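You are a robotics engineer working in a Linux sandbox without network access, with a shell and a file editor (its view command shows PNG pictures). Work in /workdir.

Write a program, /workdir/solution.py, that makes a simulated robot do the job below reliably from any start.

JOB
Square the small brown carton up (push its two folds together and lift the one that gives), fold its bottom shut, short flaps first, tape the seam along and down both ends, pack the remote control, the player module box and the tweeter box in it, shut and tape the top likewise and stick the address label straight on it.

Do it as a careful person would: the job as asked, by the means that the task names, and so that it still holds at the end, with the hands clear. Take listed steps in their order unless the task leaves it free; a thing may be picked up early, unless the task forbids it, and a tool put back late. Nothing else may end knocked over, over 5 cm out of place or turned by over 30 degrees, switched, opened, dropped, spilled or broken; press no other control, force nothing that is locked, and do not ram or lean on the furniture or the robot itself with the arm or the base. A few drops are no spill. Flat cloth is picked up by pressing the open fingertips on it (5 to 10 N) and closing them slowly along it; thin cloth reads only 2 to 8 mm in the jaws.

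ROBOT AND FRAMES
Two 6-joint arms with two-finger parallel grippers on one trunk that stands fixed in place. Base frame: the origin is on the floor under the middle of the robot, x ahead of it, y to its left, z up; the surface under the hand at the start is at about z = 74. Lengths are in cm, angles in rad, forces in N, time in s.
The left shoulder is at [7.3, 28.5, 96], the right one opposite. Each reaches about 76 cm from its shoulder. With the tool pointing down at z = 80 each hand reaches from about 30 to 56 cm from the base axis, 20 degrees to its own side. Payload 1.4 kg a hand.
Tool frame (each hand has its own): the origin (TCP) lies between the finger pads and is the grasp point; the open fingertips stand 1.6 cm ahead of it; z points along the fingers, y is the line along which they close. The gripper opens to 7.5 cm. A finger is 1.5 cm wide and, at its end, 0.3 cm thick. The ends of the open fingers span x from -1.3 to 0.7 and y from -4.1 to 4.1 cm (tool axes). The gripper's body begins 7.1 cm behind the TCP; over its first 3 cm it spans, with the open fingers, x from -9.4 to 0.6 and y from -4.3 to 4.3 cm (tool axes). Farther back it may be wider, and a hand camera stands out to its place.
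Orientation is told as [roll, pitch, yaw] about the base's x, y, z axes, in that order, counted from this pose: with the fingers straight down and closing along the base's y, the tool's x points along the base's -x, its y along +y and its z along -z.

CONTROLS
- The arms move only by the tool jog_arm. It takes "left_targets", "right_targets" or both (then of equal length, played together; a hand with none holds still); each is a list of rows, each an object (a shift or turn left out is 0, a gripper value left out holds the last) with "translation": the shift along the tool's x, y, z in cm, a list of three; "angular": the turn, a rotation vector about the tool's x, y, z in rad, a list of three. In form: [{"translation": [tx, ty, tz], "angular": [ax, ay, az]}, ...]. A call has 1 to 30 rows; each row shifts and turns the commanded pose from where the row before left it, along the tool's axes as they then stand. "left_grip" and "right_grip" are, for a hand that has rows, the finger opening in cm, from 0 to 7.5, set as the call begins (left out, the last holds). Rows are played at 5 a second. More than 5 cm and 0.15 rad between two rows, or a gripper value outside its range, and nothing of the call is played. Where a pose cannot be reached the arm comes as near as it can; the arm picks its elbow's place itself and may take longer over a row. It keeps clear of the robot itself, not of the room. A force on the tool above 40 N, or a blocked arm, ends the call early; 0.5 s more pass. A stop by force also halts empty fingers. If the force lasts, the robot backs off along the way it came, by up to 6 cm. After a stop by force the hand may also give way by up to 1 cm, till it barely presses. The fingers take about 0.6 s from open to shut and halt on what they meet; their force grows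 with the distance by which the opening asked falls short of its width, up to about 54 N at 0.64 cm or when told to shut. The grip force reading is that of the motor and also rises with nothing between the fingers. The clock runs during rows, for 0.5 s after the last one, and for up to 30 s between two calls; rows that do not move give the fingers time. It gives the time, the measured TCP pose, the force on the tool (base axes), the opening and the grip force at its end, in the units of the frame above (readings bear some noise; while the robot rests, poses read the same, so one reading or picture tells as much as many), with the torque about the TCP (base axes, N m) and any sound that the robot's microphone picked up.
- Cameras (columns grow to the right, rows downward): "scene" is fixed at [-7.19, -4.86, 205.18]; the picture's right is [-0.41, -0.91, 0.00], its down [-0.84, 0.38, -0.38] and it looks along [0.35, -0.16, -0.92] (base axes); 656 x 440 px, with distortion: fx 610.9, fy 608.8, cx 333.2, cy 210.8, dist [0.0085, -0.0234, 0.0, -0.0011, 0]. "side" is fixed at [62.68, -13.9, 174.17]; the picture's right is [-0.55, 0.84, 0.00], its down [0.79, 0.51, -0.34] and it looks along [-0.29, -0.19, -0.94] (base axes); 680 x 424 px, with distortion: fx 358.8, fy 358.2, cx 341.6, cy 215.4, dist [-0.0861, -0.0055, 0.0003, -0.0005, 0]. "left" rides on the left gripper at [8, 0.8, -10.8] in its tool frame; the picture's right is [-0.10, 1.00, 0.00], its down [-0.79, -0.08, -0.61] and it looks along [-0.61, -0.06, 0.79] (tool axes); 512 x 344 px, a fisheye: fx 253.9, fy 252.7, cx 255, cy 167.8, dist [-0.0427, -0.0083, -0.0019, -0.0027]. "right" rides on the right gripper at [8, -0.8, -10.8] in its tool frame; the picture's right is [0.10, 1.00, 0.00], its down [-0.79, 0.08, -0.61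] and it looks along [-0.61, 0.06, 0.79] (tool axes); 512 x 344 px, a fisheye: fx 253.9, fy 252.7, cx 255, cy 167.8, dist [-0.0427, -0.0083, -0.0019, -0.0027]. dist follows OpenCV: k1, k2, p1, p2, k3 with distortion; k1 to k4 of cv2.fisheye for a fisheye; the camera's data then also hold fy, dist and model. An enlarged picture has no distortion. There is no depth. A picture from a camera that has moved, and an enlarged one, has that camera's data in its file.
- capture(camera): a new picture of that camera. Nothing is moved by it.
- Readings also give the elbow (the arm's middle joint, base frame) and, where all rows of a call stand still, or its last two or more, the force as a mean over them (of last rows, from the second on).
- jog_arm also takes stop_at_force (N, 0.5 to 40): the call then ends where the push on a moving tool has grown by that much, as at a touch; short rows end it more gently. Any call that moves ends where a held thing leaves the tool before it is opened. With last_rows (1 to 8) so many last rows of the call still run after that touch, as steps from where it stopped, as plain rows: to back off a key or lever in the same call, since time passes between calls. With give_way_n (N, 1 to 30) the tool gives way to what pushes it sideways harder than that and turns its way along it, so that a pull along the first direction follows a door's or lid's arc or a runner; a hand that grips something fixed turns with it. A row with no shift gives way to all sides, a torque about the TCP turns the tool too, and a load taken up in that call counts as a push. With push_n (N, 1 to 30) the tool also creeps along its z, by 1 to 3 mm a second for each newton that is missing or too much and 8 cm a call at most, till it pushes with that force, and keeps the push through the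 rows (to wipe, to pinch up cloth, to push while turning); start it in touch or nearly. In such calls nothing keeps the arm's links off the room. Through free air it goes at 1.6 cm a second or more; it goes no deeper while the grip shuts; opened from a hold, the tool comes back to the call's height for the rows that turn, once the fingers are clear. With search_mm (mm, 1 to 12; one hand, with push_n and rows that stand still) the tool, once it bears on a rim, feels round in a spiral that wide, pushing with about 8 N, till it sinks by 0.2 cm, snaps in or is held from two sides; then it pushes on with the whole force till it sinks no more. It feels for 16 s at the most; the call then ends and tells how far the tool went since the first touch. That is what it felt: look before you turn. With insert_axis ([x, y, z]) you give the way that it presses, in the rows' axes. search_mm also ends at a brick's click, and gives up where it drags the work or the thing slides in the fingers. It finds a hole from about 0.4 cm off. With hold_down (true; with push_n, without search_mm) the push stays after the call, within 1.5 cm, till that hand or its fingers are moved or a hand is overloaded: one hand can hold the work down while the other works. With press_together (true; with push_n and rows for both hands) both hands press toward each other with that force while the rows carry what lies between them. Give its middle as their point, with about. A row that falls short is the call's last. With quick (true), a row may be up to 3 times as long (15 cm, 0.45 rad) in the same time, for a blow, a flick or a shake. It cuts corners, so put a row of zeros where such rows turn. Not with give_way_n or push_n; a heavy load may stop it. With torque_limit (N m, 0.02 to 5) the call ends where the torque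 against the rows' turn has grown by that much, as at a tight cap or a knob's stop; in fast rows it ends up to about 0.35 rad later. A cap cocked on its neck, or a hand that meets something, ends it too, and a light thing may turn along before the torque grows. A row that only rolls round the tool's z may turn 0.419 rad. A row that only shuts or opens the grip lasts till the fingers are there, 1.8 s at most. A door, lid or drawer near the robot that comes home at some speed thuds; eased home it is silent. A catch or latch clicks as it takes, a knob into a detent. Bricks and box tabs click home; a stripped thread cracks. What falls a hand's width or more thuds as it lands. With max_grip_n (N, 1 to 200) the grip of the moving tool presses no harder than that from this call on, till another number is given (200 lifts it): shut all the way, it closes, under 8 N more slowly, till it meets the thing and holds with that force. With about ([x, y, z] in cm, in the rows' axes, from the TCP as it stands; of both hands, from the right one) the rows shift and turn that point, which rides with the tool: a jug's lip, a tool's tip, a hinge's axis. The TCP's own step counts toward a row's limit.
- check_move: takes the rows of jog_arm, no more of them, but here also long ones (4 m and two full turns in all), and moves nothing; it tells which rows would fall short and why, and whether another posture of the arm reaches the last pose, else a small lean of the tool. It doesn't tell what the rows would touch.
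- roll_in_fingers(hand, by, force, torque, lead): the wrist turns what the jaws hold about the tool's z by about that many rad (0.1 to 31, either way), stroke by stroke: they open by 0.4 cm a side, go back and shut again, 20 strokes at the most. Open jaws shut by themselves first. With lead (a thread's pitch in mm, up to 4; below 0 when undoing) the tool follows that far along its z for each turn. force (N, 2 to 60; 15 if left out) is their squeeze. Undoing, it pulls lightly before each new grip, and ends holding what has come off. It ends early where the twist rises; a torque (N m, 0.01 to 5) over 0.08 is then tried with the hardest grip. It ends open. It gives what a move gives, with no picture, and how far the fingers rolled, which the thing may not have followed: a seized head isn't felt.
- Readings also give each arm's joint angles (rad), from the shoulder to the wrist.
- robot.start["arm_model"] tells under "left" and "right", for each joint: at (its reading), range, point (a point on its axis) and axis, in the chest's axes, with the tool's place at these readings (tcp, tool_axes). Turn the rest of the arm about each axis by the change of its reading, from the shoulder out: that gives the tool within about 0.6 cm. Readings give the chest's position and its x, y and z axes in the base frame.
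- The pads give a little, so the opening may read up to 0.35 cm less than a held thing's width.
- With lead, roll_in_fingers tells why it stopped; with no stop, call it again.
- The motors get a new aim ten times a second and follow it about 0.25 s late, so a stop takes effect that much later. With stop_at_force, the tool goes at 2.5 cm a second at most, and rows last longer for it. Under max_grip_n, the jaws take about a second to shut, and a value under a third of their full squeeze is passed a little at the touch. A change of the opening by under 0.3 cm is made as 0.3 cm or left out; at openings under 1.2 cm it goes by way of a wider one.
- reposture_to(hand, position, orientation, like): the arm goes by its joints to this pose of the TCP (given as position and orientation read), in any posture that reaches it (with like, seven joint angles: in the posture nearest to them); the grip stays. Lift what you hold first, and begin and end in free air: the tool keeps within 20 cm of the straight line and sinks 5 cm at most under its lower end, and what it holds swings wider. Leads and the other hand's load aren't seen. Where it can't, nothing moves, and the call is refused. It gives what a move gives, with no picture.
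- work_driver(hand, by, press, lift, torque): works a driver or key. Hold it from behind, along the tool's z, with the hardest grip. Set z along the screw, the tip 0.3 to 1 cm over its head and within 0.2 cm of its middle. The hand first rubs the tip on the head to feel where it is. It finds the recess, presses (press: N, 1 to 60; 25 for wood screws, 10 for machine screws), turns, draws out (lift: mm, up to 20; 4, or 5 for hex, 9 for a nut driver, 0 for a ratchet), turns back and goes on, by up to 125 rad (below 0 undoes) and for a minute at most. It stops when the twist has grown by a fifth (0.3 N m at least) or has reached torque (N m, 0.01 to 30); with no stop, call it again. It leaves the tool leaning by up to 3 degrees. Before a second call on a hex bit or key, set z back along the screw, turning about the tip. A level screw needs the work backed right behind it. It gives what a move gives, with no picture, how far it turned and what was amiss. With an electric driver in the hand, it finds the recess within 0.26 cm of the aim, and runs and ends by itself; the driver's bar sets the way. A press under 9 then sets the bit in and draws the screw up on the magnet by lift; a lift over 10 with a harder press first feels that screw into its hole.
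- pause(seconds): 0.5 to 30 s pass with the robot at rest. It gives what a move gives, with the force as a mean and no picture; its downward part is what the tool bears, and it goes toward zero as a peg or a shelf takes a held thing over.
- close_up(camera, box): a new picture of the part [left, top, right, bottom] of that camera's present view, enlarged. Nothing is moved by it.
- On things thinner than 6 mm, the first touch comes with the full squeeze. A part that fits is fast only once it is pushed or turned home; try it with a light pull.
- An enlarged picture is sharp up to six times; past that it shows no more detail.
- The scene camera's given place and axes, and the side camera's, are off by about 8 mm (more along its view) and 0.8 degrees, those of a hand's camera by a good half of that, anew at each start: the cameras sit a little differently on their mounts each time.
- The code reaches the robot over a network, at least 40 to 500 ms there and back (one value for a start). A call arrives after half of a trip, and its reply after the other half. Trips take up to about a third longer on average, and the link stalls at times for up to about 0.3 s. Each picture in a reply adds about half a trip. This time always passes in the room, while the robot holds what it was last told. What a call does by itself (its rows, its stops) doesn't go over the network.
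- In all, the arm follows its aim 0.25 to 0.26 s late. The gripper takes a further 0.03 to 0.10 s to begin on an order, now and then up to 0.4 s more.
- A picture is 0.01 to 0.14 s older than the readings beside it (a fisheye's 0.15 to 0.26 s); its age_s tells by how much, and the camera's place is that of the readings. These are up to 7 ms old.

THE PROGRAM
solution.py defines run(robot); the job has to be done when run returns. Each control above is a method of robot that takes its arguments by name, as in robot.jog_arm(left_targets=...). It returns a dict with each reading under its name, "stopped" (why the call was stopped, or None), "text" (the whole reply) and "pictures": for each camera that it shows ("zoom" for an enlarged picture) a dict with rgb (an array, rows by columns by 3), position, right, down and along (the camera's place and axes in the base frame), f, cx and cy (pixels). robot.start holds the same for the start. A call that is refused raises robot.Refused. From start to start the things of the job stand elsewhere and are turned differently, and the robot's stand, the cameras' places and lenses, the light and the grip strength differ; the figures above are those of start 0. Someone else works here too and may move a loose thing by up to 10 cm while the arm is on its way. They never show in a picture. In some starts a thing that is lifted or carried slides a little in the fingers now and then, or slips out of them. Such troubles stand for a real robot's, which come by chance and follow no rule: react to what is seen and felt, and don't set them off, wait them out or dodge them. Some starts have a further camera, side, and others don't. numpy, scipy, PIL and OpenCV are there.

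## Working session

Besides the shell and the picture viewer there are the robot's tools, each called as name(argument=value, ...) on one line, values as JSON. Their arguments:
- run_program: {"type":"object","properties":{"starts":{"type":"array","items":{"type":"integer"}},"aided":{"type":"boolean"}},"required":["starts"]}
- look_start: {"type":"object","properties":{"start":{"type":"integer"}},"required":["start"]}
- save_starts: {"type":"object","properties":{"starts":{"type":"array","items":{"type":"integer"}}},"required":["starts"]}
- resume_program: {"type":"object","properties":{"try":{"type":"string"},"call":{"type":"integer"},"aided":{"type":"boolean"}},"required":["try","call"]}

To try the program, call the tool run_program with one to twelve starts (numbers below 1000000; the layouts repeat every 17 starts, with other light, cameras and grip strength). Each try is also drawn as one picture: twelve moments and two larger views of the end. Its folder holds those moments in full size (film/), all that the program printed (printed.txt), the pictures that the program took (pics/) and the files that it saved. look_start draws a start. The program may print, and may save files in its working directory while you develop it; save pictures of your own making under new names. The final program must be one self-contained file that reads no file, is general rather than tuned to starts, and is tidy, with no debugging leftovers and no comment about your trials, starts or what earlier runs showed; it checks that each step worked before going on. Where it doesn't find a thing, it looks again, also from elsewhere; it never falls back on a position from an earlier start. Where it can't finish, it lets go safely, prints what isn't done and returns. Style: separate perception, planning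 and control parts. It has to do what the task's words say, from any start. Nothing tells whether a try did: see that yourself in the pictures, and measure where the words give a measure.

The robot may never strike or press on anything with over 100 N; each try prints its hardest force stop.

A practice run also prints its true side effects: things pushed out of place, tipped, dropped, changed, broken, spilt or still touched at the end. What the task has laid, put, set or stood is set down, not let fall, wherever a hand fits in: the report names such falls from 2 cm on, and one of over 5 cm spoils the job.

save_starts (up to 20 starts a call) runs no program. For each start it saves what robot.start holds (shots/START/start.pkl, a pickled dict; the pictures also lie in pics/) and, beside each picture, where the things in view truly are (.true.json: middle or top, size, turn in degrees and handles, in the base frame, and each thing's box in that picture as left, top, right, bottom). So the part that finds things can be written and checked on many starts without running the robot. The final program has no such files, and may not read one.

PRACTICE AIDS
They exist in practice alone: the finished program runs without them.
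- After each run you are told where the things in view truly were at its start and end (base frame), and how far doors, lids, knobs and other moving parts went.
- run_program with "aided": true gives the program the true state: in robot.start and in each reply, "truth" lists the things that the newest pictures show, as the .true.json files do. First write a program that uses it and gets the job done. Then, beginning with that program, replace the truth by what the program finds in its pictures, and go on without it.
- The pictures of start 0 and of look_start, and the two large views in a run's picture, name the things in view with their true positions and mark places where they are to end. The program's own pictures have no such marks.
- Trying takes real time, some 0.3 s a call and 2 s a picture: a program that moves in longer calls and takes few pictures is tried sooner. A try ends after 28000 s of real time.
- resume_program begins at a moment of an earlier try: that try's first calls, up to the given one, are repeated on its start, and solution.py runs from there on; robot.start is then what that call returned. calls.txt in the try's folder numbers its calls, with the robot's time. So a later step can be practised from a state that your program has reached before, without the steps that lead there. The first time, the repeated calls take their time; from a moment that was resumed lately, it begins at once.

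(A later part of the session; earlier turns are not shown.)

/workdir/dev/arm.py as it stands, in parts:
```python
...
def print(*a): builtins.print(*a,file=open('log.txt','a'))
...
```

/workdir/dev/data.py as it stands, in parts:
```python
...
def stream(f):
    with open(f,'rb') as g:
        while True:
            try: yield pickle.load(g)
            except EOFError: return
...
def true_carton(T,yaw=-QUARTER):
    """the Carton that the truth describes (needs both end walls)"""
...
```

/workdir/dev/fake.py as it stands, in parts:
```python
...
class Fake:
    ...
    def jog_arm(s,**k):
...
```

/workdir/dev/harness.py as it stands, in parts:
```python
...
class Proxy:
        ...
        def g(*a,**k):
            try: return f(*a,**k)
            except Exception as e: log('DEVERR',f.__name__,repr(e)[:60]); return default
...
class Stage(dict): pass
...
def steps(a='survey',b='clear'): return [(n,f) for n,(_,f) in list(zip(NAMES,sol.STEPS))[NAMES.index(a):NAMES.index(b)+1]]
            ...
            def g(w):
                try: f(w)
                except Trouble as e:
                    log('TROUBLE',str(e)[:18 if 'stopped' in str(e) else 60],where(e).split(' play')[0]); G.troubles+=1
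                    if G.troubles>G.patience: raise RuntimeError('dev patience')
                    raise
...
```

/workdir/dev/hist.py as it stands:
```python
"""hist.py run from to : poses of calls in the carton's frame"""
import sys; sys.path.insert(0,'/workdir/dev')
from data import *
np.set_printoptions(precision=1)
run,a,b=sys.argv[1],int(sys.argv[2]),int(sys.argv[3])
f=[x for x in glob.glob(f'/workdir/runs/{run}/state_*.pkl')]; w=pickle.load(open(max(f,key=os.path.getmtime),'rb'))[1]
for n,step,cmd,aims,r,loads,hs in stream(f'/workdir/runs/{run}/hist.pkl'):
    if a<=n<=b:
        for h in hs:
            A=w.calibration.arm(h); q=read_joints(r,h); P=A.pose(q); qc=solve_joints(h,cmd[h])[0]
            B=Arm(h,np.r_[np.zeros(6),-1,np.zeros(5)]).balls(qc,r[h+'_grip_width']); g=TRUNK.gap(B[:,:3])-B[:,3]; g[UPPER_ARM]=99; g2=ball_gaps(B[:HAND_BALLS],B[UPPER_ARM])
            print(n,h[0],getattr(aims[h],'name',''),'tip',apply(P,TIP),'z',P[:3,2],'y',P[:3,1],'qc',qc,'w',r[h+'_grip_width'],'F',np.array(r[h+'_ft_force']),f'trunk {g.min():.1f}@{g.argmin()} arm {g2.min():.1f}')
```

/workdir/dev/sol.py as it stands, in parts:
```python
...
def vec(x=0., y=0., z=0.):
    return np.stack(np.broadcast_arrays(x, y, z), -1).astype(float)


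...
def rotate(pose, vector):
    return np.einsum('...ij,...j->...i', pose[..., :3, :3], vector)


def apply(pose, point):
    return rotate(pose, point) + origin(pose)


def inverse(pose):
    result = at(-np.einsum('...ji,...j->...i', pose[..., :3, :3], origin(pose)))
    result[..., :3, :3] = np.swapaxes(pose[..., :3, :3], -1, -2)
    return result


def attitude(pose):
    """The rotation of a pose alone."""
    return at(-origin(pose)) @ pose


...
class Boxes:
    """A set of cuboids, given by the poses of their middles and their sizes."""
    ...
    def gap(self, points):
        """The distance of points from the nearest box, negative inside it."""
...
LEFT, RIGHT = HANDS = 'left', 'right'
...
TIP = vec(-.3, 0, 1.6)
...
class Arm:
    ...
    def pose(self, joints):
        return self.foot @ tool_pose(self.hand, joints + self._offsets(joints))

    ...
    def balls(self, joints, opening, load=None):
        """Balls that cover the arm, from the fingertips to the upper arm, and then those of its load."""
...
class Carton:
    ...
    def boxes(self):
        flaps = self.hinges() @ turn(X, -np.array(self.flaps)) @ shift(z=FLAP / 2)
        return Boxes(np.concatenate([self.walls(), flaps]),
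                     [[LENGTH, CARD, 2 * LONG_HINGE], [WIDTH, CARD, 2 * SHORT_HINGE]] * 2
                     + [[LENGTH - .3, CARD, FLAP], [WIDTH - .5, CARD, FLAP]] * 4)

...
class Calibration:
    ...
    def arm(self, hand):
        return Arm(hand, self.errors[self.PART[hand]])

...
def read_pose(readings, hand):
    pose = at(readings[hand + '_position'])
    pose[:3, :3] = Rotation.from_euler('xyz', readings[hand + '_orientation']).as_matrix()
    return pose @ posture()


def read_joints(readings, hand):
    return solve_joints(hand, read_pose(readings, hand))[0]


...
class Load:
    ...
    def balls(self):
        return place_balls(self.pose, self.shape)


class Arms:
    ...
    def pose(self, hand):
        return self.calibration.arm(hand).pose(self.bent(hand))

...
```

```bash
cd /workdir && head -60 runs/065_start0/log.txt | cut -c1-130; cat dev/unwrap.py | head -30; grep -n "def shows_tape" -B22 -A28 src/c5_things.py
```

```text
0 == survey t=0 cpu=1
27 TROUBLE the views of the carton do not agree survey:2321
58 see label * [-0.6 0.8 0.7]
58 == room t=80 cpu=11
58 siding twee l [41 -7] [48 9] 0s
77 siding play r [52 -10] [36 -51] 0s
87 see playe * [-0.1 0.4 0.5]
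113 siding remo r [53 -26] [63 -21] 0s
150 siding remo r [62 -20] [63 -21] 0s
193 == square t=207 cpu=25
221 == up1 t=244 cpu=28
238 == seal1 t=273 cpu=29
242 judge 0.55 [-0.1 0.7 1]
383 held tape [-0 -0.1] -1.00 [-0.6 1 0.2]
395 done r.rr.rr.s [38.6 -17.5 11.9] y-99 r90 Rw87
395 == about1 t=482 cpu=51
420 judge 0.45 0.45 [0 0.3 0.6]
432 == seal2 t=548 cpu=71
481 displace [1.6 2.8 0] 4.69
490 held tape [-0.1 -0.1] -1.00 [-0.6 1 0.2]
496 flaps [90 90 61 90] true [90 90 61 90]
562 displace [2.1 3.3 0] 5.09
571 held tape [0 -0.1] -1.00 [-0.6 1 0.2]
577 flaps [90 90 61 90] true [90 90 61 90]
628 displace [1.4 2.8 0] 3.99
637 held tape [-0 -0.2] -2.00 [-0.5 0.9 0.1]
643 flaps [90 90 61 90] true [90 90 61 90]
694 displace [1.6 2.8 0] 4.40
703 held tape [-0 -0.1] -1.00 [-0.5 0.9 0.1]
706 TROUBLE the tape does not stick all along seal:2680
713 flaps [56 90 61 90] true [56 90 61 90]
769 held tape [0.1 -0.3] -1.00 [0 0.9 -0.1]
781 displace [1.9 2.8 0] 4.57
790 held tape [0 -0.2] -1.00 [-0.5 0.9 0.3]
796 flaps [90 90 61 90] true [90 90 61 90]
861 displace [1.7 2.5 0] 3.89
870 held tape [-0 -0.1] -0.00 [-0.6 0.9 0.3]
876 flaps [90 90 61 90] true [90 90 61 90]
915 held tape [0 -0.1] 0.00 [-0 0.9 -0.2]
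927 displace [1.6 2.7 0] 4.63
936 held tape [0 -0.1] -1.00 [-0.5 0.9 0.2]
942 flaps [90 90 61 90] true [90 90 61 90]
981 held tape [0 -0.3] -2.00 [-0 0.9 -0.1]
993 displace [1.4 2.6 0] 4.20
1002 held tape [-0.1 -0.1] -1.00 [-0.5 0.9 0.2]
1005 TROUBLE the tape does not stick all along seal:2680
1012 flaps [56 90 90 90] true [56 90 90 90]
1066 displace [1.4 3 0] 3.96
1075 held tape [0 0] 1.00 [-0.4 1 0.2]
1081 flaps [90 90 61 90] true [90 90 61 90]
1146 displace [2 2.9 0] 4.55
1155 held tape [0 0.1] 2.00 [-0.6 0.9 0.2]
1161 flaps [90 90 61 90] true [90 90 61 90]
1212 displace [1.4 2.7 0] 4.22
1221 held tape [-0 0.2] 1.00 [-0.6 0.9 0.2]
1227 flaps [90 90 61 90] true [90 90 61 90]
1266 held tape [0 -0.3] -1.00 [-0.1 0.9 -0.1]
1278 displace [1.9 2.7 0] 4.17
1287 held tape [0 -0.2] -0.00 [-0.6 0.9 0.2]
1290 TROUBLE the tape does not stick all along seal:2680
"""unwrap.py run mouth calls... : wall-top-wall of the upper (0) or lower (1) mouth, 1 cm ticks"""
import sys; sys.path.insert(0,'/workdir/dev')
from data import *
def unwrap(run,mouth,ns,k=12):
    fits=list(stream(f'/workdir/runs/{run}/fits.pkl')); ims=[]
    for n in ns:
        near=min(abs(f[0]-n) for f in fits); f=max([f for f in fits if n in f[2]] or [f for f in fits if abs(f[0]-n)==near],key=lambda f:f[8]); c,cal=f[7],f[6]
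        for p in load_obs(run,cal,lambda o:o['n']==n)[0]:
            s,v=np.meshgrid(np.arange(-19*k,19*k)/k,np.arange(6*k,-6*k,-1)/k); e=LENGTH/2+CARD
            P=np.stack([np.clip(s,-e,e),v,(LID-np.maximum(abs(s)-e,0))*(1-2*mouth)],-1); N=np.where((abs(s)>e)[...,None],np.sign(s)[...,None]*X,(1-2*mouth)*Z)
            W=apply(c.middle,P); px=np.float32(p.project(W)); im=cv2.remap(p.rgb,px[...,0],px[...,1],cv2.INTER_LINEAR)
            im[(rotate(c.middle,N)*unit(origin(p.pose)-W)).sum(-1)<.1]=0
            im=np.uint8(np.clip(im*1.5,0,255))
            for d in range(0,9):
                for sg in(-1,1): x=int((19+sg*(e+d))*k); im[:(25 if d==0 else 8),x]=255
            cv2.putText(im,f'{n} {p.camera}',(190,14),0,.5,(255,255,0),1); ims.append(im)
    return ims
if __name__=='__main__':
    ims=[]
    for a in sys.argv[2:]:
        m,a=(1,a[1:]) if a[0]=='b' else (0,a)
        ims+=unwrap(sys.argv[1],m,range(int(a.split('-')[0]),int(a.split('-')[-1])+1))
    montage(ims,3,456)
93-    doubts += [.003 if flat else .015 + .12 * abs(np.sin(2 * angle)) for angle in carton.flaps]
94-    prior = Estimate.guess(calibration, [*planar(carton.foot), carton.shear, *carton.flaps], doubts)
95-    estimate = fit(Model(lambda *values: varied(*values).boxes(), 'card', 0 if flat else .3), pictures, prior, world.obstacles('carton'))
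96-    return varied(*estimate.values), estimate
97-
98-
99-def read_flaps(world, pictures):
100-    """The carton with its upper flaps at the angles that the pictures bear out best; if in doubt, the expected ones."""
101-    carton, obstacles, angles = world.carton, world.obstacles('carton'), QUARTER - span(0, 1.9, .1)
102-
103-    def evidence(boxes):
104-        outlines = [Outline(picture, Model(None, 'card', 1.), boxes, obstacles) for picture in pictures]
105-        return sum(((strengths * np.exp(-offsets ** 2 / 12)).max(1) - .25).sum()
106-                   for offsets, strengths in (outline.edges(6) for outline in outlines if len(outline.pixels) > 4))
107-
108-    for flap in (NEAR, FAR, RIGHT_END, LEFT_END):
109-        trials = np.r_[carton.flaps[flap], angles]
110-        scores = [evidence(carton.folded({flap: angle}).boxes()) for angle in trials] - 2 * (trials != trials[0])
111-        carton = carton.folded({flap: trials[np.argmax(scores - np.minimum(30 * abs(trials - trials[0]), 12))]})
112-    return carton
113-
114-
115:def shows_tape(carton, pictures):
116-    """Whether tape runs up the right end wall and along the seam past its middle. It is redder than the card beside it."""
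117-    wall = carton.top @ shift(LENGTH / 2 + CARD) @ turn(Y, QUARTER)
118-
119-    def contrast(picture, spot):
120-        strips = [apply(spot, vec(*grid([-.5, 0, .5], np.outer([-1, 1], aside).ravel()), .1)) for aside in ([.7, 1.3], [3.4, 4])]
121-        shown = [picture.shows(points, carton.boxes()) for points in strips]
122-        if min(map(sum, shown)) < 6 or unit(apply(inverse(spot), origin(picture.pose)))[2] < .2:
123-            return 0
124-        middle, beside = (pick(picture.colours, picture.project(points[some])) @ [1, -2, 0] for points, some in zip(strips, shown))
125-        return np.median(middle) - np.median(beside)
126-
127-    return min(max(contrast(picture, spot) for picture in pictures)
128-               for spot in [*wall @ shift([3.9, 1.6]), *carton.top @ shift([8.8, 5.9, 3, 0])]) > .055
129-
130-
131-def shows_packed(carton, name, pictures):
132-    """Whether a good part of a thing's colour shows inside the open carton."""
133-    points = apply(carton.foot, patch(LENGTH - 1, WIDTH - 1, 3 * Z))
134-    return any(likeness(pick(picture.colours, picture.project(points[picture.shows(points, carton.boxes())])), GOODS[name][1]).sum() > 36
135-               for picture in pictures)
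136-
137-
138-def fit_label(world, expected, droop, pictures, calibration):
139-    """The label's pose near an expected one, or None. It hangs down from its free end by about this droop, which is left out."""
140-    def varied(along, across, yaw, pitch=0.):
141-        return expected @ shift(-LABEL_HOLD) @ turn(Z, yaw) @ turn(Y, pitch) @ shift(LABEL_HOLD + along, across)
142-
143-    for picture in pictures:
```

```bash
cd /workdir && python3 dev/trace.py 065_start0 428 497 | cut -c1-170 | awk 'NR%1==0' | head -50; python3 dev/roller.py 065_start0 476 488 | cut -c1-170;  python3 dev/unwrap.py 065_start0 393-395 494-496 711-713
```

```text
carton [40.9 -18.4 85.6]
428 leave [0.0 0.0] 0 s87 [90 90 90 90] l[13.5 1.0 -4.3] r[-12.8 0.9 -4.0]
437  " r[-13.4 3.7 9.9]
444  [0.0 0.0] 0 s87 [90 0 90 90] l[4.4 0.0 5.2]
449 lower [0.0 0.0] 0 s87 [90 90 90 90] l[4.4 -0.5 0.5]
450 press " l[3.8 -0.9 1.3]17N
455  ? r[-33.5 19.8 -5.8]
456  " r[-36.8 26.6 -9.3]
461 ready " r[-36.5 27.7 -9.0]
462 lower " r[-36.5 27.8 -16.0]
467 lower " r[-36.4 27.7 -16.0]
468 lift [0.0 0.0] 0 s87 [90 90 90 90] r[-36.6 27.5 -7.7]
470  " r[-34.9 6.1 4.6]
471  " r[-15.8 -2.7 13.2]
476 ready " r[-16.0 -2.8 12.6]
477 touch [2.6 -0.4] 4 s87 [90 90 90 90] l[2.8 -0.8 1.4]17N r[-12.3 -2.8 12.6]6N
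478 climb [2.7 -0.4] 4 s87 [90 90 90 90] l[4.0 -1.5 1.4]17N r[-10.3 -2.6 20.8]
482 climb " r[-7.1 -3.5 20.8]
483 press [2.6 -0.5] 4 s87 [90 90 90 90] r[-2.1 -3.4 20.4]11N
484 leave " l[17.3 -0.1 7.5]
485 roll [2.7 -0.5] 4 s87 [90 90 90 90] r[6.2 -2.6 20.2]11N
486 cut ? r[6.0 -2.3 29.5]
488  " r[-39.3 4.9 2.8]
489  " r[-36.7 27.3 -10.1]
491 set_d " r[-36.8 27.2 -15.9]4N
492  " r[-36.9 27.4 -16.2]
493 leave " r[-36.7 27.3 -10.4]
497  [2.7 -0.5] 4 s87 [90 90 90 90] l[16.0 0.2 -4.2] r[-9.7 -1.4 -3.9]
476 ready aim [14.6 -0.  -6. ] is [14.2  0.  -6.3] gun err [-0.1  0.5  0.8] carton [ 0.4 -0.2 -4.9] 
477 touch aim [11.6  0.  -6. ] is [10.2 -0.  -6.2] gun err [-0.4  0.5  0.8] carton [-2.2  0.1 -4.9] 
478 climb aim [ 8.8 -0.   2.3] is [ 8.7 -0.3  1.9] gun err [-0.1  0.4  0.8] carton [-2.2  0.1 -4.9] 
482 climb aim [6.  0.7 2.3] is [5.7 0.5 2. ] gun err [-0.1  0.3  0.8] carton [-2.2  0.1 -4.9] 
483 press aim [1.2 0.3 1.2] is [0.4 0.7 1.6] gun err [ 0.1 -0.1 -0.5] carton [-2.2  0.2 -4.9] 
485 roll aim [-6.8 -0.3  1.2] is [-8.3 -0.1  1.6] gun err [ 0.1 -0.  -0.4] carton [-2.3  0.2 -4.9] 
486 cut aim [-7.3 -0.4 11. ] is [-7.3 -0.6 10.8] gun err [-0.   0.1  0.5] carton  
488  aim [ 43.  -10.5  -8. ] is [25.3  5.4 -2.1] gun err [0.6 0.8 0.6] carton  
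```

View /workdir/tmp/a.png

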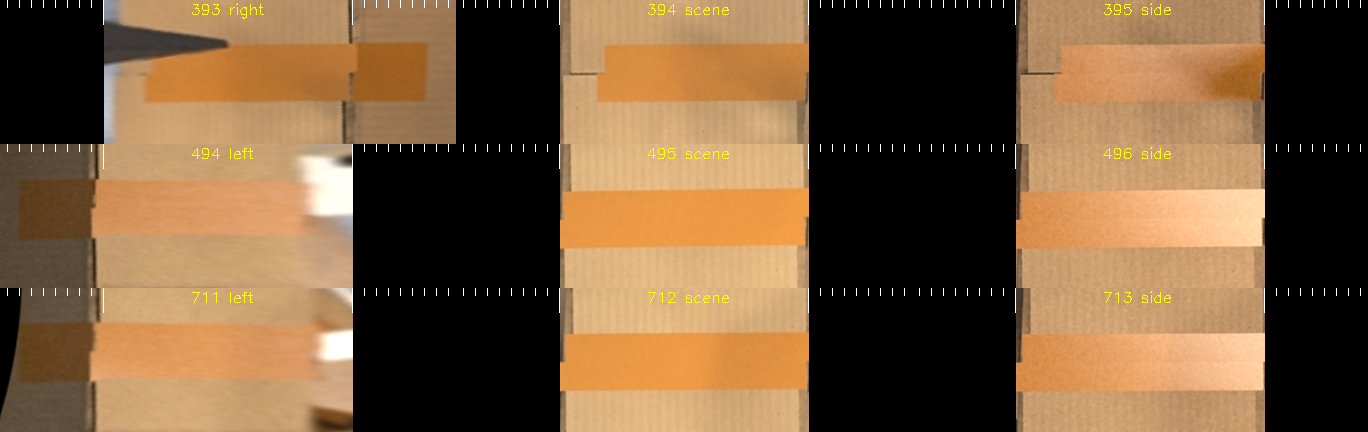

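```bash
cd /workdir && for s in 2 3 4; do echo "# $s"; awk '/== up2/,/== about2/' runs/065_start$s/log.txt | head -24 | cut -c1-120; done; python3 dev/trace.py 065_start2 540 669 | grep -v '  " \|  ? ' | cut -c1-130 | head -40
```

```text
# 2
440 == up2 t=561 cpu=73
470 == pack1 t=609 cpu=76
480 siding remo l [47 24] [39 8] 0s
526 TEXT the right forearm leant on something, up to 5 N
527 TEXT the right forearm leant on something, up to 5 N
528 TEXT the right forearm leant on something, up to 4 N
533 == pack2 t=680 cpu=83
555 siding play l [38 40] [39 8] 0s
604 == pack3 t=763 cpu=91
616 siding twee l [31 22] [39 8] 0s
669 TROUBLE the tweeter box does not show in the carton pack:2717
677 flaps [73 2 -1 0] true [76 0 -2 -0]
681 see tweet * None
686 tight pack3 carto slide -0.46
702 see tweet * None
704 see tweet * None
709 see tweet * None
714 see tweet * None
719 see tweet * None
724 see tweet * None
724 TROUBLE the tweeter box is nowhere to be seen pack:2700 look:2258 seek:2268
734 see tweet * None
741 see tweet * None
743 see tweet * None
# 3
450 == up2 t=827 cpu=73
480 == pack1 t=886 cpu=76
490 siding remo r [50 -2] [41 -46] 0s
540 == pack2 t=976 cpu=82
552 siding play r [45 9] [43 -44] 0s
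595 TEXT the right forearm leant on something, up to 6 N
596 TEXT the right forearm leant on something, up to 7 N
597 TEXT the right forearm leant on something, up to 5 N
602 == pack3 t=1068 cpu=88
647 == seal3 t=1141 cpu=94
651 flaps [16 0 -0 0] true [15 0 -0 -0]
688 fit leriscsi 0.40 [0 0.1 -0.3] sh92 [14 60 -2 101]
688 flaps [14 4 -2 -2] true [15 2 -0 3]
688 TROUBLE a flap does not fold seal:2678 tuck:2573 check_flaps:2296
721 fit leriscsi 0.35 [-0.2 0 -0.7] sh91 [18 61 -0 103]
729 fit leriscsi 0.21 [-1.9 -7.4 0.5] sh90 [14 92 0 92]
729 tight seal3 carto back -0.50
730 TEXT left: row 5 (row 5: joint 4 at its end (1 is at the shoulder); short by 0.9 cm and 0.035 rad)
730 TROUBLE a hand does not reach its aim go_to:2164 travel:2213 follow:2013 _play:2073 _jog:2094 _give_up:2098
731 TEXT left: row 1 (row 1: joint 4 at its end (1 is at the shoulder); short by 0.8 cm and 0.035 rad)
732 TEXT left: row 1 (row 1: joint 4 at its end (1 is at the shoulder); short by 0.7 cm and 0.035 rad)
733 TEXT left: row 1 (row 1: joint 4 at its end (1 is at the shoulder); short by 0.6 cm and 0.035 rad)
737 TEXT left: row 3 (row 3: joint 4 at its end (1 is at the shoulder); short by 2.8 cm and 0.07 rad)
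737 judge 0.16 0.19 [-1.4 -9.8 -4.4]
# 4
391 == up2 t=583 cpu=91
421 == pack1 t=630 cpu=94
431 siding remo l [47 15] [27 -8] 0s
444 TEXT stop 5 (left hand): the held thing left the tool
444 TROUBLE a move was stopped pick_up:2362
460 siding remo l [47 15] [27 -8] 0s
502 TEXT stop 13 (right hand): the force on the tool passed its limit at 56 N
502 TROUBLE a move was stopped pack:2711
517 judge 0.46 [-0.1 -0.1 -0.2]
517 flaps [27 1 -2 0] true [29 0 -2 -0]
538 held remo [-0.7 1] 10.00 [-0.1 0.1 -1.1]
545 held remo [0 0] 1.00 [0 -0.2 -1.5]
546 TEXT the right forearm leant on something, up to 11 N
547 TEXT the right forearm leant on something, up to 14 N
548 TEXT the right forearm leant on something, up to 10 N
553 == pack2 t=773 cpu=108
557 flaps [79 1 -4 0] true [74 1 -3 0]
577 siding play l [59 8] [29 -6] 0s
628 == pack3 t=850 cpu=115
683 == seal3 t=913 cpu=123
729 TROUBLE the carton does not stay in its place seal:2679 shut:2599 approach:2153
737 flaps [82 1 -2 1] true [81 1 -0 0]
781 fit leriscsi 0.25 [0 0 0] sh88 [90 90 90 90]
799 fit lescsi 0.34 [0 0 0] sh89 [90 90 90 90]
carton [36.2 -13.3 -87.5]
542  [0.0 0.0] 0 s91 [22 0 0 -0] l[-12.7 0.0 -3.8] r[13.4 0.2 -3.7]
547 pinch " l[-10.7 0.1 -3.9] r[10.9 -0.1 -4.1]
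548 slide [0.6 3.8] -1 s91 [22 0 0 -0] l[-10.3 4.0 -4.1]4N r[11.7 3.4 -4.2]4N
549 leave " l[-12.6 4.4 -4.2] r[13.8 3.2 -3.9]
560 lower " l[-54.2 4.3 -9.2]
564 lower " l[-54.1 4.2 -9.3]
565 lower " l[-54.2 4.2 -9.3]
566 lift " l[-54.2 4.3 -3.2]
572 set_d [0.6 3.8] -1 s91 [22 0 -1 -0] l[-21.2 4.0 -8.9]1N
574 leave " l[-21.0 3.8 -3.1]
580 lower " r[-20.6 5.1 -8.9]
585 lower " r[-20.5 5.0 -9.2]
586 lower " r[-20.5 5.0 -9.2]
587 lift " r[-20.8 4.5 -3.3]
590  [0.6 3.8] -1 s91 [22 0 -1 -0] r[-5.3 5.9 11.0]
597 lower [0.7 3.9] -1 s91 [22 0 -2 -0] r[-2.4 6.4 -6.7]2N
598  [0.7 4.3] 0 s91 [22 0 -2 -0] r[-2.4 6.4 -7.1]
599 leave [0.7 4.4] 0 s91 [22 0 -2 -0] r[-3.9 6.4 10.5]
622 lower " l[-35.1 -3.0 -8.1]
627 lower " l[-35.0 -3.1 -8.3]
628 lower " l[-35.1 -3.0 -8.3]
629 lower " l[-35.1 -3.0 -8.3]
630 lower " l[-35.1 -3.0 -8.3]
631 lift " l[-35.0 -3.1 -2.4]
636 set_d " l[-21.5 3.8 -8.2]1N
638 leave " l[-21.5 3.8 -2.1]
645 lower " r[-21.7 3.3 -8.1]
650 lower " r[-21.5 3.4 -8.4]
651 lower " r[-21.5 3.3 -8.5]
652 lift " r[-21.7 2.7 -2.5]
655  [0.7 4.4] 0 s91 [22 0 -2 -0] r[-6.0 2.2 11.7]
662 lower [0.7 4.4] 0 s91 [139 0 -2 -0] r[-3.5 3.9 -3.3]2N
663  [0.7 4.2] 0 s91 [141 0 -2 -0] r[-3.5 3.6 -4.0]
664 leave [0.9 0.4] 7 s91 [76 0 -2 -0] r[-4.0 1.8 11.6]
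```

```bash
cd /workdir && sed -n 60,100p dev/data.py | cut -c1-200; cat > dev/touch.py <<'EOF'
"""touch.py run calls...: arm balls nearest to the true carton's parts, in its frame"""
import sys; sys.path.insert(0,'/workdir/dev')
from data import *
import harness
np.set_printoptions(precision=1,suppress=True)
run=sys.argv[1]; ns=list(map(int,sys.argv[2:]))
fits=list(stream(f'/workdir/runs/{run}/fits.pkl')); T=dict(stream(f'/workdir/runs/{run}/truth.pkl'))
for n,step,cmd,aims,r,loads,hs in stream(f'/workdir/runs/{run}/hist.pkl'):
    if n not in ns: continue
    f=([f for f in fits if f[0]<=n] or fits[:1])[-1]; cal=f[6]
    try: c=true_carton(T[n],f[7].yaw)
    except Exception: c=f[7]; print('(fit)',end='')
    bx=c.boxes(); nm='wN wR wF wL fN fR fF fL'.split()
    for h in hs:
        b=cal.arm(h).balls(read_joints(r,h),r[h+'_grip_width']); g=np.array([Boxes(p,s).gap(b[:,:3])-b[:,3] for p,s in zip(bx.poses[:8],bx.sizes[:8])])
        print(n,h[0],getattr(aims[h],'name',''),np.degrees(c.flaps[:4]).round(),'tip',apply(inverse(c.foot)@cal.arm(h).pose(read_joints(r,h)),TIP),*[f'{nm[i]}:{g[i].argmin()} {g[i].min():.1f} {apply(inverse(c.foot),b[g[i].argmin(),:3])}' for i in range(8) if g[i].min()<1.2])
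EOF
python3 dev/touch.py 065_start2 526 597 662; python3 dev/touch.py 065_start3 533 595 640; python3 dev/touch.py 065_start4 502 546
```

```text
                if len(w)>1: cv2.polylines(im,[np.int32(p.project(w)*k)],False,col,1,cv2.LINE_AA)
    return im
def plan_view(w,extra=(),title='',k=3):
    im=np.full((120*k,150*k,3),255,np.uint8); px=lambda P:np.int32(np.c_[(55-P[:,1])*k,(92-P[:,0])*k])
    cv2.fillPoly(im,[px(apply(w.table,np.array([[0,0,0],[200,0,0],[200,w.depth,0],[0,w.depth,0]])))],(240,228,210))
    def box(B,col,t=-1):
        for P,s in zip(B.poses,B.sizes):
            h=cv2.convexHull(px(apply(P,np.array(list(product((-.5,.5),repeat=3)))*s))); cv2.drawContours(im,[h],-1,col,t)
    if w.carton: box(w.carton.boxes(),(205,170,110))
    for nme,p in w.places.items(): box(bulk(nme,p),{'le':(180,180,180),'ta':(220,40,40),'la':(60,60,90),'re':(0,0,0),'pl':(0,160,0),'tw':(0,0,230)}[nme[:2]])
    box(TRUNK,(90,90,90),1)
    for B,col in extra: box(B,col,1)
    cv2.putText(im,str(title),(5,20),0,.6,(0,0,0),2); return im
def true_carton(T,yaw=-QUARTER):
    """the Carton that the truth describes (needs both end walls)"""
    c=lambda k:np.array(T['C '+k]['centre']); sh=D(T['C right wall']['now'])
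    z=unit(np.array(T['C right wall']['axis'])); d=c('right wall')-c('left wall'); d=unit(d-z*(d@z))
    x=rotate(turn(z,np.arctan2(CARD*np.cos(sh),20+CARD*np.sin(sh))),d); m=(c('right wall')+c('left wall'))/2
    names=[f'{w} {e}' for e in('top','bottom') for w in('front','right','back','left')]
    up=abs(z[2])>.7; want=vec(np.cos(yaw),np.sin(yaw),0)
    if x@want<0: x=-x; names=[names[i] for i in(2,3,0,1,6,7,4,5)]
    if (z[2] if up else np.cross(z,x)[2])<0: z=-z; sh=np.pi-sh; names=[names[i] for i in(6,5,4,7,2,1,0,3)]
    y=np.cross(z,x); fl=[0.]*8
    for k,t in T.items():
        if k.endswith('flap'):
            p=np.array(t['pivot'])-m; a,b=p@x/10,p@y/7
            fl[4*int(p@z<0)+((1 if a>0 else 3) if abs(a)>abs(b) else (2 if b>0 else 0))]=D(t['now'])
    return Carton(m[0],m[1],np.arctan2(x[1],x[0]),up,sh,tuple(fl))
def why(ways,cal=None,obst=Boxes(),numbers=None):
    """which limit binds on the best way"""
    cal=cal or Calibration(); n,room=(numbers,0) if numbers else choose(cal,ways,obst); print('room %.1f'%room,n)
    for h,k in n.items():
        w=ways[h]; P=w.poses[k]; q,r=cal.arm(h).solve(P); g=clearances(cal.arm(h).balls(q,w.opening,w.load),obst+w.avoid,None,w.slack)
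        names=[s for s,a in w.stages.items() for _ in a]
        for i,s in enumerate(names): print(h[0],s[:6].ljust(6),origin(P[i]).round(0),'z',P[i][:3,2].round(1),'q',q[i].round(1),'reach %.1f gap %.1f@%d'%(r[i],g[i].min(),g[i].argmin()))
        if w.swept is not None: print('swept %.1f'%(obst+TRUNK).gap(w.swept).min(),'liking %.1f'%w.liking[k])
526 r lower [26.  0.  0. -0.] tip [-3.2  1.3  2.1] fN:27 1.1 [ 6.2  0.1 18.2] fR:26 0.4 [ 7.7  0.6 11.8] fF:31 0.0 [ 4.8  4.3 18.9] fL:30 1.0 [-7.4  0.3 17.7]
597 r lower [22.  0. -2. -0.] tip [-3.1  2.2  3.3] wF:10 0.2 [1.4 5.4 8.5] fR:26 0.3 [ 7.8  2.1 13.1] fF:31 -0.3 [ 5.1  6.5 19.8]
662 r lower [139.   0.  -2.  -0.] tip [-4.2 -0.7  6.6] wN:13 1.0 [ 3.1 -4.9 11. ] fN:1 0.1 [-4.1 -3.5  6.8] fR:26 0.9 [ 7.2 -1.5 15.7]
533 r lower [ 0.  0. -1. -0.] tip [-3.1 -2.4  1.2] wN:11 -0.1 [ 1.3 -5.7  6.4] wR:26 1.0 [ 7.7 -2.4 11.1] fN:22 -0.1 [ 0.3 -5.4 10.2] fR:26 0.5 [ 7.7 -2.4 11.1] fL:30 0.5 [-7.6 -2.5 16.7]
595 r lower [-0.  0.  2. -0.] tip [-3.2  2.6  3.2] wF:10 -0.1 [1.2 5.7 8.5] fR:26 0.4 [ 7.6  2.2 13.1] fF:31 -0.5 [ 5.4  6.6 19.7]
640 r lower [16.  0. -0. -0.] tip [-3.7 -0.7  4.7] wN:13 0.5 [ 3.3 -5.1  9.5] fN:22 0.1 [-0.2 -4.2 13.5] fR:26 0.9 [ 7.2 -1.5 14.4]
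(fit)502 r lower [ 2.  2. -0. -0.] tip [-4.6  1.4  9. ]
546 r lower [129.   0.  -2.  -0.] tip [-3.8  3.4  3. ] wF:10 -0.4 [0.9 6.  8.3] fN:13 0.8 [ 3.3 -0.6  7.6] fR:26 0.8 [ 7.3  2.1 12.4] fF:31 -0.5 [ 5.6  6.  19.4] fL:30 1.2 [-7.8  2.2 18.6]
```

```bash
cd /workdir && python3 dev/trace.py 065_start7 282 304 | cut -c1-130; python3 dev/hist.py 065_start7 292 298 | cut -c1-160; python3 dev/tube.py 065_start14 260 275 | cut -c1-130;  python3 dev/trace.py 065_start16 262 297 | cut -c1-130
```

```text
carton [37.4 -20.1 -90.9]
285 ready [0.0 0.0] 0 s91 [-0 60 1 113] r[3.8 -0.3 4.2]
286 fold [-0.2 0.1] 0 s90 [-0 93 0 112] r[1.0 0.0 -0.6]6N
287 leave [-0.2 0.1] 0 s90 [-0 93 0 65] l[-8.9 -1.0 4.2]
288  " l[-11.7 -7.5 6.8]
293 reach " l[-7.1 -7.1 4.7]
294 reach [-0.2 0.1] 0 s90 [-1 93 0 65] l[-7.0 -7.0 4.9]
295 start [-0.0 1.8] -2 s93 T5 [14 95 0 67] l[-6.6 -2.7 5.8]4N
296 leave [-0.1 1.8] -3 s93 T5 [14 95 0 67] r[0.1 -1.1 8.6]
297 finis [-0.2 3.9] -1 s93 T12 [15 94 0 68] l[-6.6 0.2 6.7]4N
298 back [-0.0 1.4] -2 s93 T8 [15 94 0 68] l[-6.5 -2.6 6.4]
299 back [0.2 3.4] -3 s90 [2 60 0 65] l[-6.8 -3.7 5.4]
300 leave [-0.1 2.9] -0 s89 [2 60 0 65] l[-11.8 -3.3 5.5]
293 l reach tip [ 30.4 -12.8  95.6] z [-0.  -0.9 -0.4] y [ 1. -0.  0.] qc [-0.8  0.   2.2 -0.2  0.8  0.3] w 4.51 F [-2.9  3.3  0. ] trunk 13.8@30 arm 14.4
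294 l reach tip [ 30.4 -13.   95.7] z [-0.  -0.9 -0.4] y [ 1. -0.  0.] qc [-0.9  0.2  2.1 -0.3  0.7  0.3] w 0.27 F [ 0.4  1.  -0.1] trunk 13.2@30 arm 15.1
295 l start tip [ 34.6 -13.3  96.2] z [-0.2 -0.9 -0.2] y [ 0.8 -0.1 -0.6] qc [-0.9  0.2  2.1 -0.3  0.7  0.3] w 1.05 F [-1.3  1.2  8.8] trunk 13.2@30 arm 15.1
296 r leave tip [ 36.1 -20.2  99.4] z [ 0.2 -0.  -1. ] y [ 0.  1. -0.] qc [0.4 0.1 1.9 0.8 0.1 0.4] w 7.48 F [-2.6 -1.7 -4.1] trunk 13.0@30 arm 12.9
297 l finish tip [ 37.5 -13.4  97.1] z [-0.3 -1.  -0.1] y [ 0.7 -0.1 -0.7] qc [-0.7  0.6  1.8 -0.1  1.1 -0.3] w 1.24 F [ 0.7  2.1 12.5] trunk 12.8@30 arm 17.4
298 l back tip [ 34.8 -13.6  97.2] z [-0.2 -1.  -0.3] y [ 0.9 -0.  -0.4] qc [-0.6  0.7  1.7 -0.3  1.2 -0.6] w 0.32 F [ 8.5 -2.4  2.7] trunk 13.4@30 arm 17.9
261  [41.5 -19.4 7.4] y-113 r0 p0 s87  l[27.9 -14.2 15.2]w5.5
266 reach [41.5 -19.4 7.4] y-113 r0 p0 s87  l[32.2 -16.3 14.3]w5.5
267 reach [41.5 -19.6 7.5] y-114 r2 p0 s85 bab-10 l[32.5 -16.7 15.7]w0.3
268 swing [33.1 -16.9 13.3] y-98 r77 p1 s75  l[37.6 -19.2 24.5]w0.3
269 swing [32.6 -17.4 11.9] y-113 r90 p0 s76  l[39.7 -18.3 24.4]w1.6
270 settl [37.3 -15.2 13.5] y-144 r101 p4 s77  l[47.3 -19.3 23.5]w1.6
271 settl [37.0 -16.8 11.9] y-152 r90 p0 s78  l[47.4 -18.6 21.9]w4.5
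272 leave [37.0 -16.8 11.9] y-152 r90 p0 s78  l[47.0 -15.9 28.0]w4.5
carton [39.5 -13.9 -89.1]
264 touch [0.0 0.0] 0 s88 [27 80 0 86] l[-0.2 -6.0 3.2] r[0.5 8.6 4.5]
265  [0.0 0.1] -0 s88 [29 81 10 86] l[-0.1 -5.9 3.3]7N r[0.5 7.8 4.5]5N
266  [0.0 0.2] -0 s88 [30 81 10 87] l[-0.1 -5.8 3.3]8N r[0.5 7.9 4.5]6N
267  [0.0 0.2] -0 s88 [32 82 10 87] l[-0.1 -5.8 3.4]10N r[0.5 8.0 4.5]7N
268  [0.0 0.1] -0 s88 [35 82 10 87] l[-0.1 -5.8 3.3]11N r[0.5 8.0 4.5]8N
269  [0.0 0.0] -0 s88 [38 83 13 87] l[-0.0 -5.7 3.2]11N r[0.5 7.7 4.7]9N
270  [-0.0 -0.2] -0 s88 [48 85 15 88] l[-0.0 -5.6 2.8]13N r[0.5 7.3 4.7]10N
271  [-0.4 1.5] -3 s88 [71 89 57 89] l[-0.5 -3.4 2.1]14N r[0.5 2.4 3.7]11N
272  [-0.9 3.6] -4 s88 [60 88 40 89] l[-1.1 -1.4 2.4]9N r[0.8 0.5 3.0]9N
273  [-0.9 3.5] -4 s88 [63 88 40 89] l[-1.3 -2.8 1.5]5N r[0.8 0.3 2.6]7N
274  [-1.0 4.4] -5 s88 [67 88 41 89] l[-0.5 -4.1 1.9]2N r[0.6 1.1 2.1]5N
275  [-1.0 5.5] -5 s88 T3 [76 88 43 89] l[0.0 -5.0 2.6]0N r[0.7 2.5 1.3]5N
276  [-1.0 5.6] -6 s88 T3 [78 88 44 89] l[0.1 -5.0 2.7]1N r[0.6 2.8 1.3]7N
277  [-1.0 5.7] -6 s88 T4 [80 89 44 89] l[0.2 -5.1 2.9]1N r[0.6 3.0 1.4]9N
278  [-1.0 5.8] -5 s88 T4 [81 89 45 89] l[0.2 -5.1 2.9]1N r[0.6 3.1 1.4]11N
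279 leave " l[-0.1 -8.8 4.4]
280  " l[-3.7 -4.5 8.6]
285 lower " l[-3.9 -3.2 4.8]
286  " l[-5.4 0.1 2.0]4N
287  [-0.9 5.8] -6 s88 T5 [84 89 45 89] l[-4.8 0.4 1.7]2N
288  [-0.8 6.0] -6 s88 T5 [90 90 47 90] l[-3.8 1.1 1.2]2N
289  " l[-3.8 1.1 1.3]2N
290  " l[-3.7 1.1 1.4]3N
291  " l[-3.7 1.2 1.4]4N
292 press [-0.7 6.1] -4 s88 [90 90 54 90] l[-3.4 0.8 1.6]17N
293 leave [-0.7 6.1] -4 s88 [90 90 28 90] r[4.0 2.1 6.8]
```

```bash
cd /workdir && cat > dev/op.py <<'EOF'
"""op.py run: call numbers of each run of stage names per step"""
import sys; sys.path.insert(0,'/workdir/dev')
from data import *
last=None; s=''
for n,step,cmd,aims,r,loads,hs in stream(f'/workdir/runs/{sys.argv[1]}/hist.pkl'):
    if step not in sys.argv[2:]: continue
    nm=getattr(aims[hs[0]],'name','')+':'+''.join(h[0] for h in hs)
    if nm!=last and nm[0]!=':': s+=f' {n}{nm}'
    last=nm
print(s)
EOF
for s in 0 2 3 4 12; do a=$(python3 dev/op.py 065_start$s seal1 | grep -o '[0-9]*touch:lr [0-9]*' | head -1); set -- $(echo $a | sed 's/touch:lr//'); echo "# $s"; python3 dev/trace.py 065_start$s $1 $(($2-1)) | tail -n +2 | sed 's/ \+/ /g' | cut -c5-100 | head -9; done
```

```text
# 0
touch [0.0 0.0] 0 s88 [27 80 -0 87] l[-0.2 -6.5 3.0] r[0.4 8.5 4.5]
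[0.0 -0.1] -1 s88 [29 80 7 87] l[-0.0 -5.7 3.1]7N r[0.5 7.8 4.4]5N
[0.0 -0.1] -1 s88 [30 81 8 87] l[-0.0 -5.7 3.1]8N r[0.5 7.9 4.4]6N
[0.0 -0.1] -1 s88 [31 81 8 87] l[0.0 -5.6 3.1]9N r[0.5 7.9 4.4]6N
[0.0 -0.1] -1 s88 [32 81 8 87] l[0.0 -5.5 3.1]10N r[0.5 8.0 4.4]7N
[0.0 -0.2] -1 s88 [33 82 10 87] l[0.0 -5.6 3.0]9N r[0.5 7.7 4.5]7N
[0.0 -0.3] -1 s88 [36 83 11 87] l[0.1 -5.5 3.0]11N r[0.5 7.7 4.6]8N
[0.0 -0.4] -1 s88 [40 83 12 88] l[0.2 -5.4 2.9]12N r[0.5 7.6 4.6]9N
[-0.1 -1.1] -4 s88 [65 87 18 89] l[-0.2 -5.0 1.6]13N r[0.6 6.5 4.4]10N
# 2
touch [0.0 0.0] 0 s89 [27 82 1 84] l[0.1 -6.1 3.1] r[0.7 8.5 4.6]
[0.0 0.2] -0 s89 [30 83 12 85] l[0.3 -5.7 3.0]7N r[0.7 7.8 4.4]5N
[-0.0 -0.1] 0 s88 [50 86 12 88] l[0.2 -5.2 2.4]8N r[0.7 7.5 4.4]6N
[0.0 -0.3] 0 s88 [50 86 14 88] l[0.2 -5.4 2.4]7N r[0.7 7.1 4.5]6N
[0.0 -0.4] 0 s88 [53 86 17 88] l[0.2 -5.4 2.3]8N r[0.8 6.9 4.4]6N
[0.0 -0.4] 0 s88 [53 86 20 88] l[0.2 -5.4 2.3]9N r[0.8 6.7 4.4]7N
[0.0 -0.4] -0 s89 [53 86 31 88] l[0.2 -5.5 2.3]7N r[0.7 5.8 4.2]7N
[0.0 -0.4] -0 s89 [53 87 42 88] l[0.2 -5.4 2.3]8N r[0.6 5.2 3.7]8N
[0.0 -0.3] -0 s89 [50 89 72 88] l[0.2 -5.4 2.4]6N r[0.9 3.3 2.1]8N
# 3
touch [0.0 0.0] 0 s88 [27 81 1 86] l[-0.2 -5.9 3.1] r[0.6 8.7 4.5]
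[0.0 0.2] -0 s88 [30 81 10 86] l[-0.1 -5.8 3.3]7N r[0.6 8.1 4.6]5N
[0.1 0.2] 0 s88 [33 82 9 87] l[-0.0 -5.6 3.2]8N r[0.7 8.2 4.5]6N
[0.1 0.2] -0 s88 [36 83 10 88] l[0.0 -5.6 3.2]10N r[0.7 8.2 4.6]7N
[0.1 0.1] 0 s88 [40 83 10 88] l[0.0 -5.4 3.1]11N r[0.7 8.2 4.6]8N
[0.0 -0.2] 0 s88 [47 85 15 88] l[0.1 -5.5 2.8]11N r[0.7 7.5 4.6]8N
[-0.0 0.2] -0 s89 [57 88 56 88] l[0.1 -4.8 2.5]12N r[0.8 3.7 4.1]9N
[-0.0 0.2] -0 s89 [56 89 69 88] l[0.1 -4.7 2.4]8N r[0.8 2.7 2.9]8N
[-0.0 0.2] -0 s89 [52 89 77 88] l[-0.1 -4.6 2.4]5N r[0.9 2.1 1.9]7N
# 4
touch [0.0 0.0] 0 s90 [27 84 0 83] l[-0.1 -6.0 3.1] r[0.4 8.9 4.7]
[0.0 0.1] -0 s90 [43 86 11 86] l[0.1 -5.2 2.9]7N r[0.4 7.9 4.6]5N
[0.1 -0.0] -0 s90 [54 87 11 87] l[0.2 -4.9 2.5]8N r[0.4 7.8 4.6]5N
[0.1 -0.2] -0 s90 [54 87 14 87] l[0.2 -5.0 2.4]7N r[0.4 7.5 4.7]6N
[0.1 -0.2] -0 s90 [56 87 15 87] l[0.2 -5.0 2.4]8N r[0.4 7.4 4.7]6N
[0.1 -0.2] -0 s90 [56 87 17 87] l[0.2 -5.1 2.4]9N r[0.4 7.3 4.7]7N
[0.1 -0.2] -0 s90 [56 87 22 87] l[0.2 -5.1 2.4]9N r[0.4 7.0 4.6]7N
[0.1 -0.2] -0 s90 [56 87 43 87] l[0.2 -5.1 2.4]8N r[0.4 5.6 3.8]8N
[0.1 -0.2] 0 s90 [55 88 69 88] l[0.1 -5.0 2.4]6N r[0.8 4.1 2.4]8N
# 12
touch [0.0 0.0] 0 s90 [27 84 -0 83] l[-0.3 -6.2 3.3] r[0.4 8.8 4.6]
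[0.0 0.4] -0 s90 [30 84 12 84] l[0.0 -5.8 3.3]7N r[0.5 7.9 4.4]5N
[0.0 0.2] -0 s90 [49 87 12 87] l[0.1 -5.2 2.7]8N r[0.5 7.8 4.5]6N
[0.0 0.1] -0 s90 [49 87 14 87] l[0.1 -5.3 2.7]8N r[0.5 7.5 4.5]6N
[0.0 0.1] -0 s90 [50 87 16 87] l[0.1 -5.3 2.7]9N r[0.5 7.4 4.5]7N
[0.0 0.1] -0 s90 [52 87 22 87] l[0.1 -5.3 2.7]9N r[0.5 7.1 4.4]7N
[0.0 0.1] -0 s90 [53 87 26 87] l[0.1 -5.3 2.7]10N r[0.5 6.8 4.3]8N
[0.0 0.1] -0 s90 [52 87 51 87] l[0.1 -5.3 2.7]9N r[0.5 5.3 3.4]8N
[0.0 0.1] -0 s90 [49 89 77 89] l[0.0 -5.2 2.7]6N r[0.7 3.4 1.8]9N
```

```bash
cd /workdir && cat dev/ed.py dev/dry.sh dev/all.sh; grep -n "balls" src/c*.py src/g1*.py; cat src/g1_survey.py; cat dev/fake.py
```

```text
def sub(f,a,b,c=1):
    f=f if '/' in f else __import__('glob').glob('/workdir/src/'+f+'*.py')[0]
    s=open(f).read(); assert a in s,(f,a); open(f,'w').write(s.replace(a,b) if c==0 else s.replace(a,b,c))
def cut(f,a,b,new):
    """replace from a up to (not including) b"""
    f=f if '/' in f else __import__('glob').glob('/workdir/src/'+f+'*.py')[0]
    s=open(f).read(); i=s.index(a); j=s.index(b,i+1) if b else len(s); open(f,'w').write(s[:i]+new+s[j:])
#!/bin/bash
cd /workdir; python3 dev/build.py && python3 dev/fake.py ${@:-0} 2>&1 | egrep -v "^[0-9]+ (F |fit|see)" | tail -${N:-4} | cut -c1-200
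#!/bin/bash
cd /workdir; python3 dev/build.py
(python3 dev/fake.py 0 1 2 3 4 5 6 7 > tmp/all_a.txt 2>&1 &  python3 dev/fake.py 8 9 10 11 12 13 14 15 16 > tmp/all_b.txt 2>&1; wait)
cat tmp/all_a.txt tmp/all_b.txt | egrep "${1:-FAIL|TROUB|^--|== end|Err|tight|siding}" | sed -E 's/^[0-9]+ //; s/tight //; s/carto //' | cut -c1-130 | uniq | tr '\n' ';' | sed 's/;--/\n/g'
src/c1_pictures.py:99:        self.loads = {hand: arms.load_balls(hand) for hand in HANDS}
src/c1_pictures.py:113:        balls = np.concatenate([calibration.arm(hand).balls(self.joints[hand], self.openings[hand], self.loads.get(hand))
src/c1_pictures.py:115:        self.balls = balls[norm(balls[:, :3] - origin(self.pose)) > balls[:, 3] + 2]
src/c1_pictures.py:145:        centres, radii = np.float32(self.balls[:, :3] - eye), np.float32(self.balls[:, 3])


# =============================================================================
# The job: finding the things and calibrating the arms
# =============================================================================

def survey(work):
    world, eyes, arms, calibration = work.world, work.eyes, work.arms, work.calibration
    find_table(world, list(eyes.first.values()))
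    world.carton = Carton(0, 0, 0, shear=FLAT).placed(world.table @ shift(52, 20))
    work.seek('carton', list(eyes.first.values()), first=True)
    target, pictures = origin(world.carton.foot), []
    for hand in HANDS * 5:
        earlier = np.array([picture.joints[hand] for picture in pictures] + [arms.joints(hand)])

        def novelty(joints):
            return 2 * np.minimum(norm((joints[:, None] - earlier) * [1, 1, 1, 1.5, 1.5, .7]).min(1), 1.5)

        work.travel({hand: work.view(hand, target, 32, novelty)}, {hand: WIDE_OPEN})
        pictures += eyes.take(hand)
    around = work.look_around()
    for hand in HANDS:
        find_mount(calibration, [picture for picture in pictures + around if picture.camera == hand])
    if not calibrate(world, calibration, eyes.zoom(target, 26) + pictures):
        raise Trouble('the views of the carton do not agree')
    pictures = around + pictures[-4:]
    for picture in pictures:
        picture.place(calibration)
    find_table(world, pictures + list(eyes.first.values()))
    if 'leaflet' in world.places:
        recognise(world, 'leaflet', around, calibration)
    for name in (GUN, 'label', *BERTHS):
        work.seek(name, pictures, first=True)
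    world.clutter, work.gun_home = find_clutter(world, pictures), world.places[GUN]
"""kinematic dry run"""
import sys,os,runpy; sys.path.insert(0,'/workdir/dev')
from harness import *
class Fake:
    class Refused(Exception): pass
    def __init__(s,n):
        s.start=pickle.load(open(f'/workdir/shots/{n}/start.pkl','rb')); s.start['truth']=list(pickle.load(open('/workdir/tmp/M.pkl','rb'))[n%17].values())
        s.r={k:v for k,v in s.start.items() if k!='pictures'}; s.r['stopped']=None; s.r['text']=''
        s.T={h:read_pose(s.r,h) for h in HANDS}
    def jog_arm(s,**k):
        for h in s.T:
            rows=k.get(h+'_targets',[]); assert len(rows)<=30
            for r in rows:
                assert np.linalg.norm(r['translation'])<=5 and np.linalg.norm(r['angular'])<=.15,r
                s.T[h]=s.T[h]@twist(np.r_[r['translation'],r['angular']])
            if h+'_grip' in k: assert rows and 0<=k[h+'_grip']<=7.5; s.r[h+'_grip_width']=k[h+'_grip']; s.r[h+'_grip_force']=12
            s.r[h+'_position']=list(origin(s.T[h])); s.r[h+'_orientation']=list(Rotation.from_matrix((s.T[h]@inverse(posture()))[:3,:3]).as_euler('xyz'))
        s.r['clock']+=.8+.2*max(len(k.get(h+'_targets',[])) for h in HANDS)
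        return dict(s.r)
    def capture(s,camera): s.r['clock']+=.45; return {'pictures':{camera:s.start['pictures'][camera]},'stopped':None}
    def close_up(s,camera,box): s.r['clock']+=.45; return {'pictures':{'zoom':s.start['pictures'][camera]},'stopped':None}
if __name__=='__main__':
    os.makedirs('/workdir/tmp/dry',exist_ok=True); os.chdir('/workdir/tmp/dry'); os.system('rm -f *.pkl')
    G.keep=False; G.out=sys.stdout; G.dry=True; time.sleep=lambda s:None
    W=pickle.load(open('/workdir/tmp/worlds.pkl','rb'))
    import harness
    def _survey(w): w.world.__dict__.update(W[G.start%17].__dict__); w.gun_home=w.world.places[GUN]; G.troubles=0
    harness.survey=sol.survey=_survey; Work.glance=lambda s,n:True; sol.fit_held=lambda n,held,*a:held
    def _judge(s): o=s.outcomes or [s.world.carton]; s.world.carton=replace(o[0],shear=1.55) if o[0].shear>1.4 else o[0]; s.outcomes=[]; return []
    sol.read_flaps=lambda w,p:w.carton; sol.recognise=lambda *a:True; sol.shows_packed=lambda *a:True; sol.fit_label=lambda w,e,*a:e; _ls=sol.lay_strip
    def ls(*a): _ls(*a); G.taped=G.step
    sol.lay_strip=ls; G.taped=''; sol.shows_tape=lambda *a:G.taped==G.step
    Work.judge=_judge; harness.report=lambda *a:0; Eyes.watch=lambda *a:[]; Eyes.take=lambda *a:[]
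    _grip=Arms.grip; _ap=Work.approach
    def ap(s,name,*a,**k): G.name=name; return _ap(s,name,*a,**k)
    def grip(s,o,force=200):
        _grip(s,{h:v or (GOODS[G.name][0][1] if G.name in GOODS else 2.2 if G.name=='tape gun' else .2) for h,v in o.items()},force)
    Arms.grip=grip; Work.approach=ap
    g=runpy.run_path('/workdir/solution.py')
    for n in sys.argv[1:]: print('--',n); G.n=0; G.start=int(n); g['run'](Fake(int(n)))
```

```bash
cd /workdir && sed -n '89p' runs/065_start5/calls.txt | cut -c1-300; cat > dev/probe2.py <<'EOF'
import sys; sys.path.insert(0,'/workdir/dev'); sys.dont_write_bytecode=True
from sol import *
def run(robot):
    f=open('log.txt','w'); h=RIGHT; R=attitude(read_pose(robot.start,h))
    def go(*steps):
        r=robot.jog_arm(right_targets=[{'translation':rotate(inverse(R),vec(*s)).tolist()} for s in steps],left_targets=[{'translation':[0,0,-.3]} for s in steps])
        print(len(steps),steps[0],r['right_position'],r['left_position'],r['stopped'],[l[:230] for l in r['text'].splitlines() if 'reach' in l],file=f,flush=True); return r
    go((0,0,0))
    for step,n in ((4,5),(3,7),(1,20),(2.3,9)):
        r=go(*[(-step,0,0)]*n); go((0,0,0),(0,0,0)); go((4,0,0),(4,0,0)); r=go((0,0,0))
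        d=vec(*robot.start['right_position'])-r['right_position']; go(*[tuple((d/4).round(2))]*4)
EOF
cat > solution.py <<'EOF'
import sys; sys.path.insert(0,'/workdir/dev')
from probe2 import run
EOF
```

```text
89 134.5 s jog_arm
```

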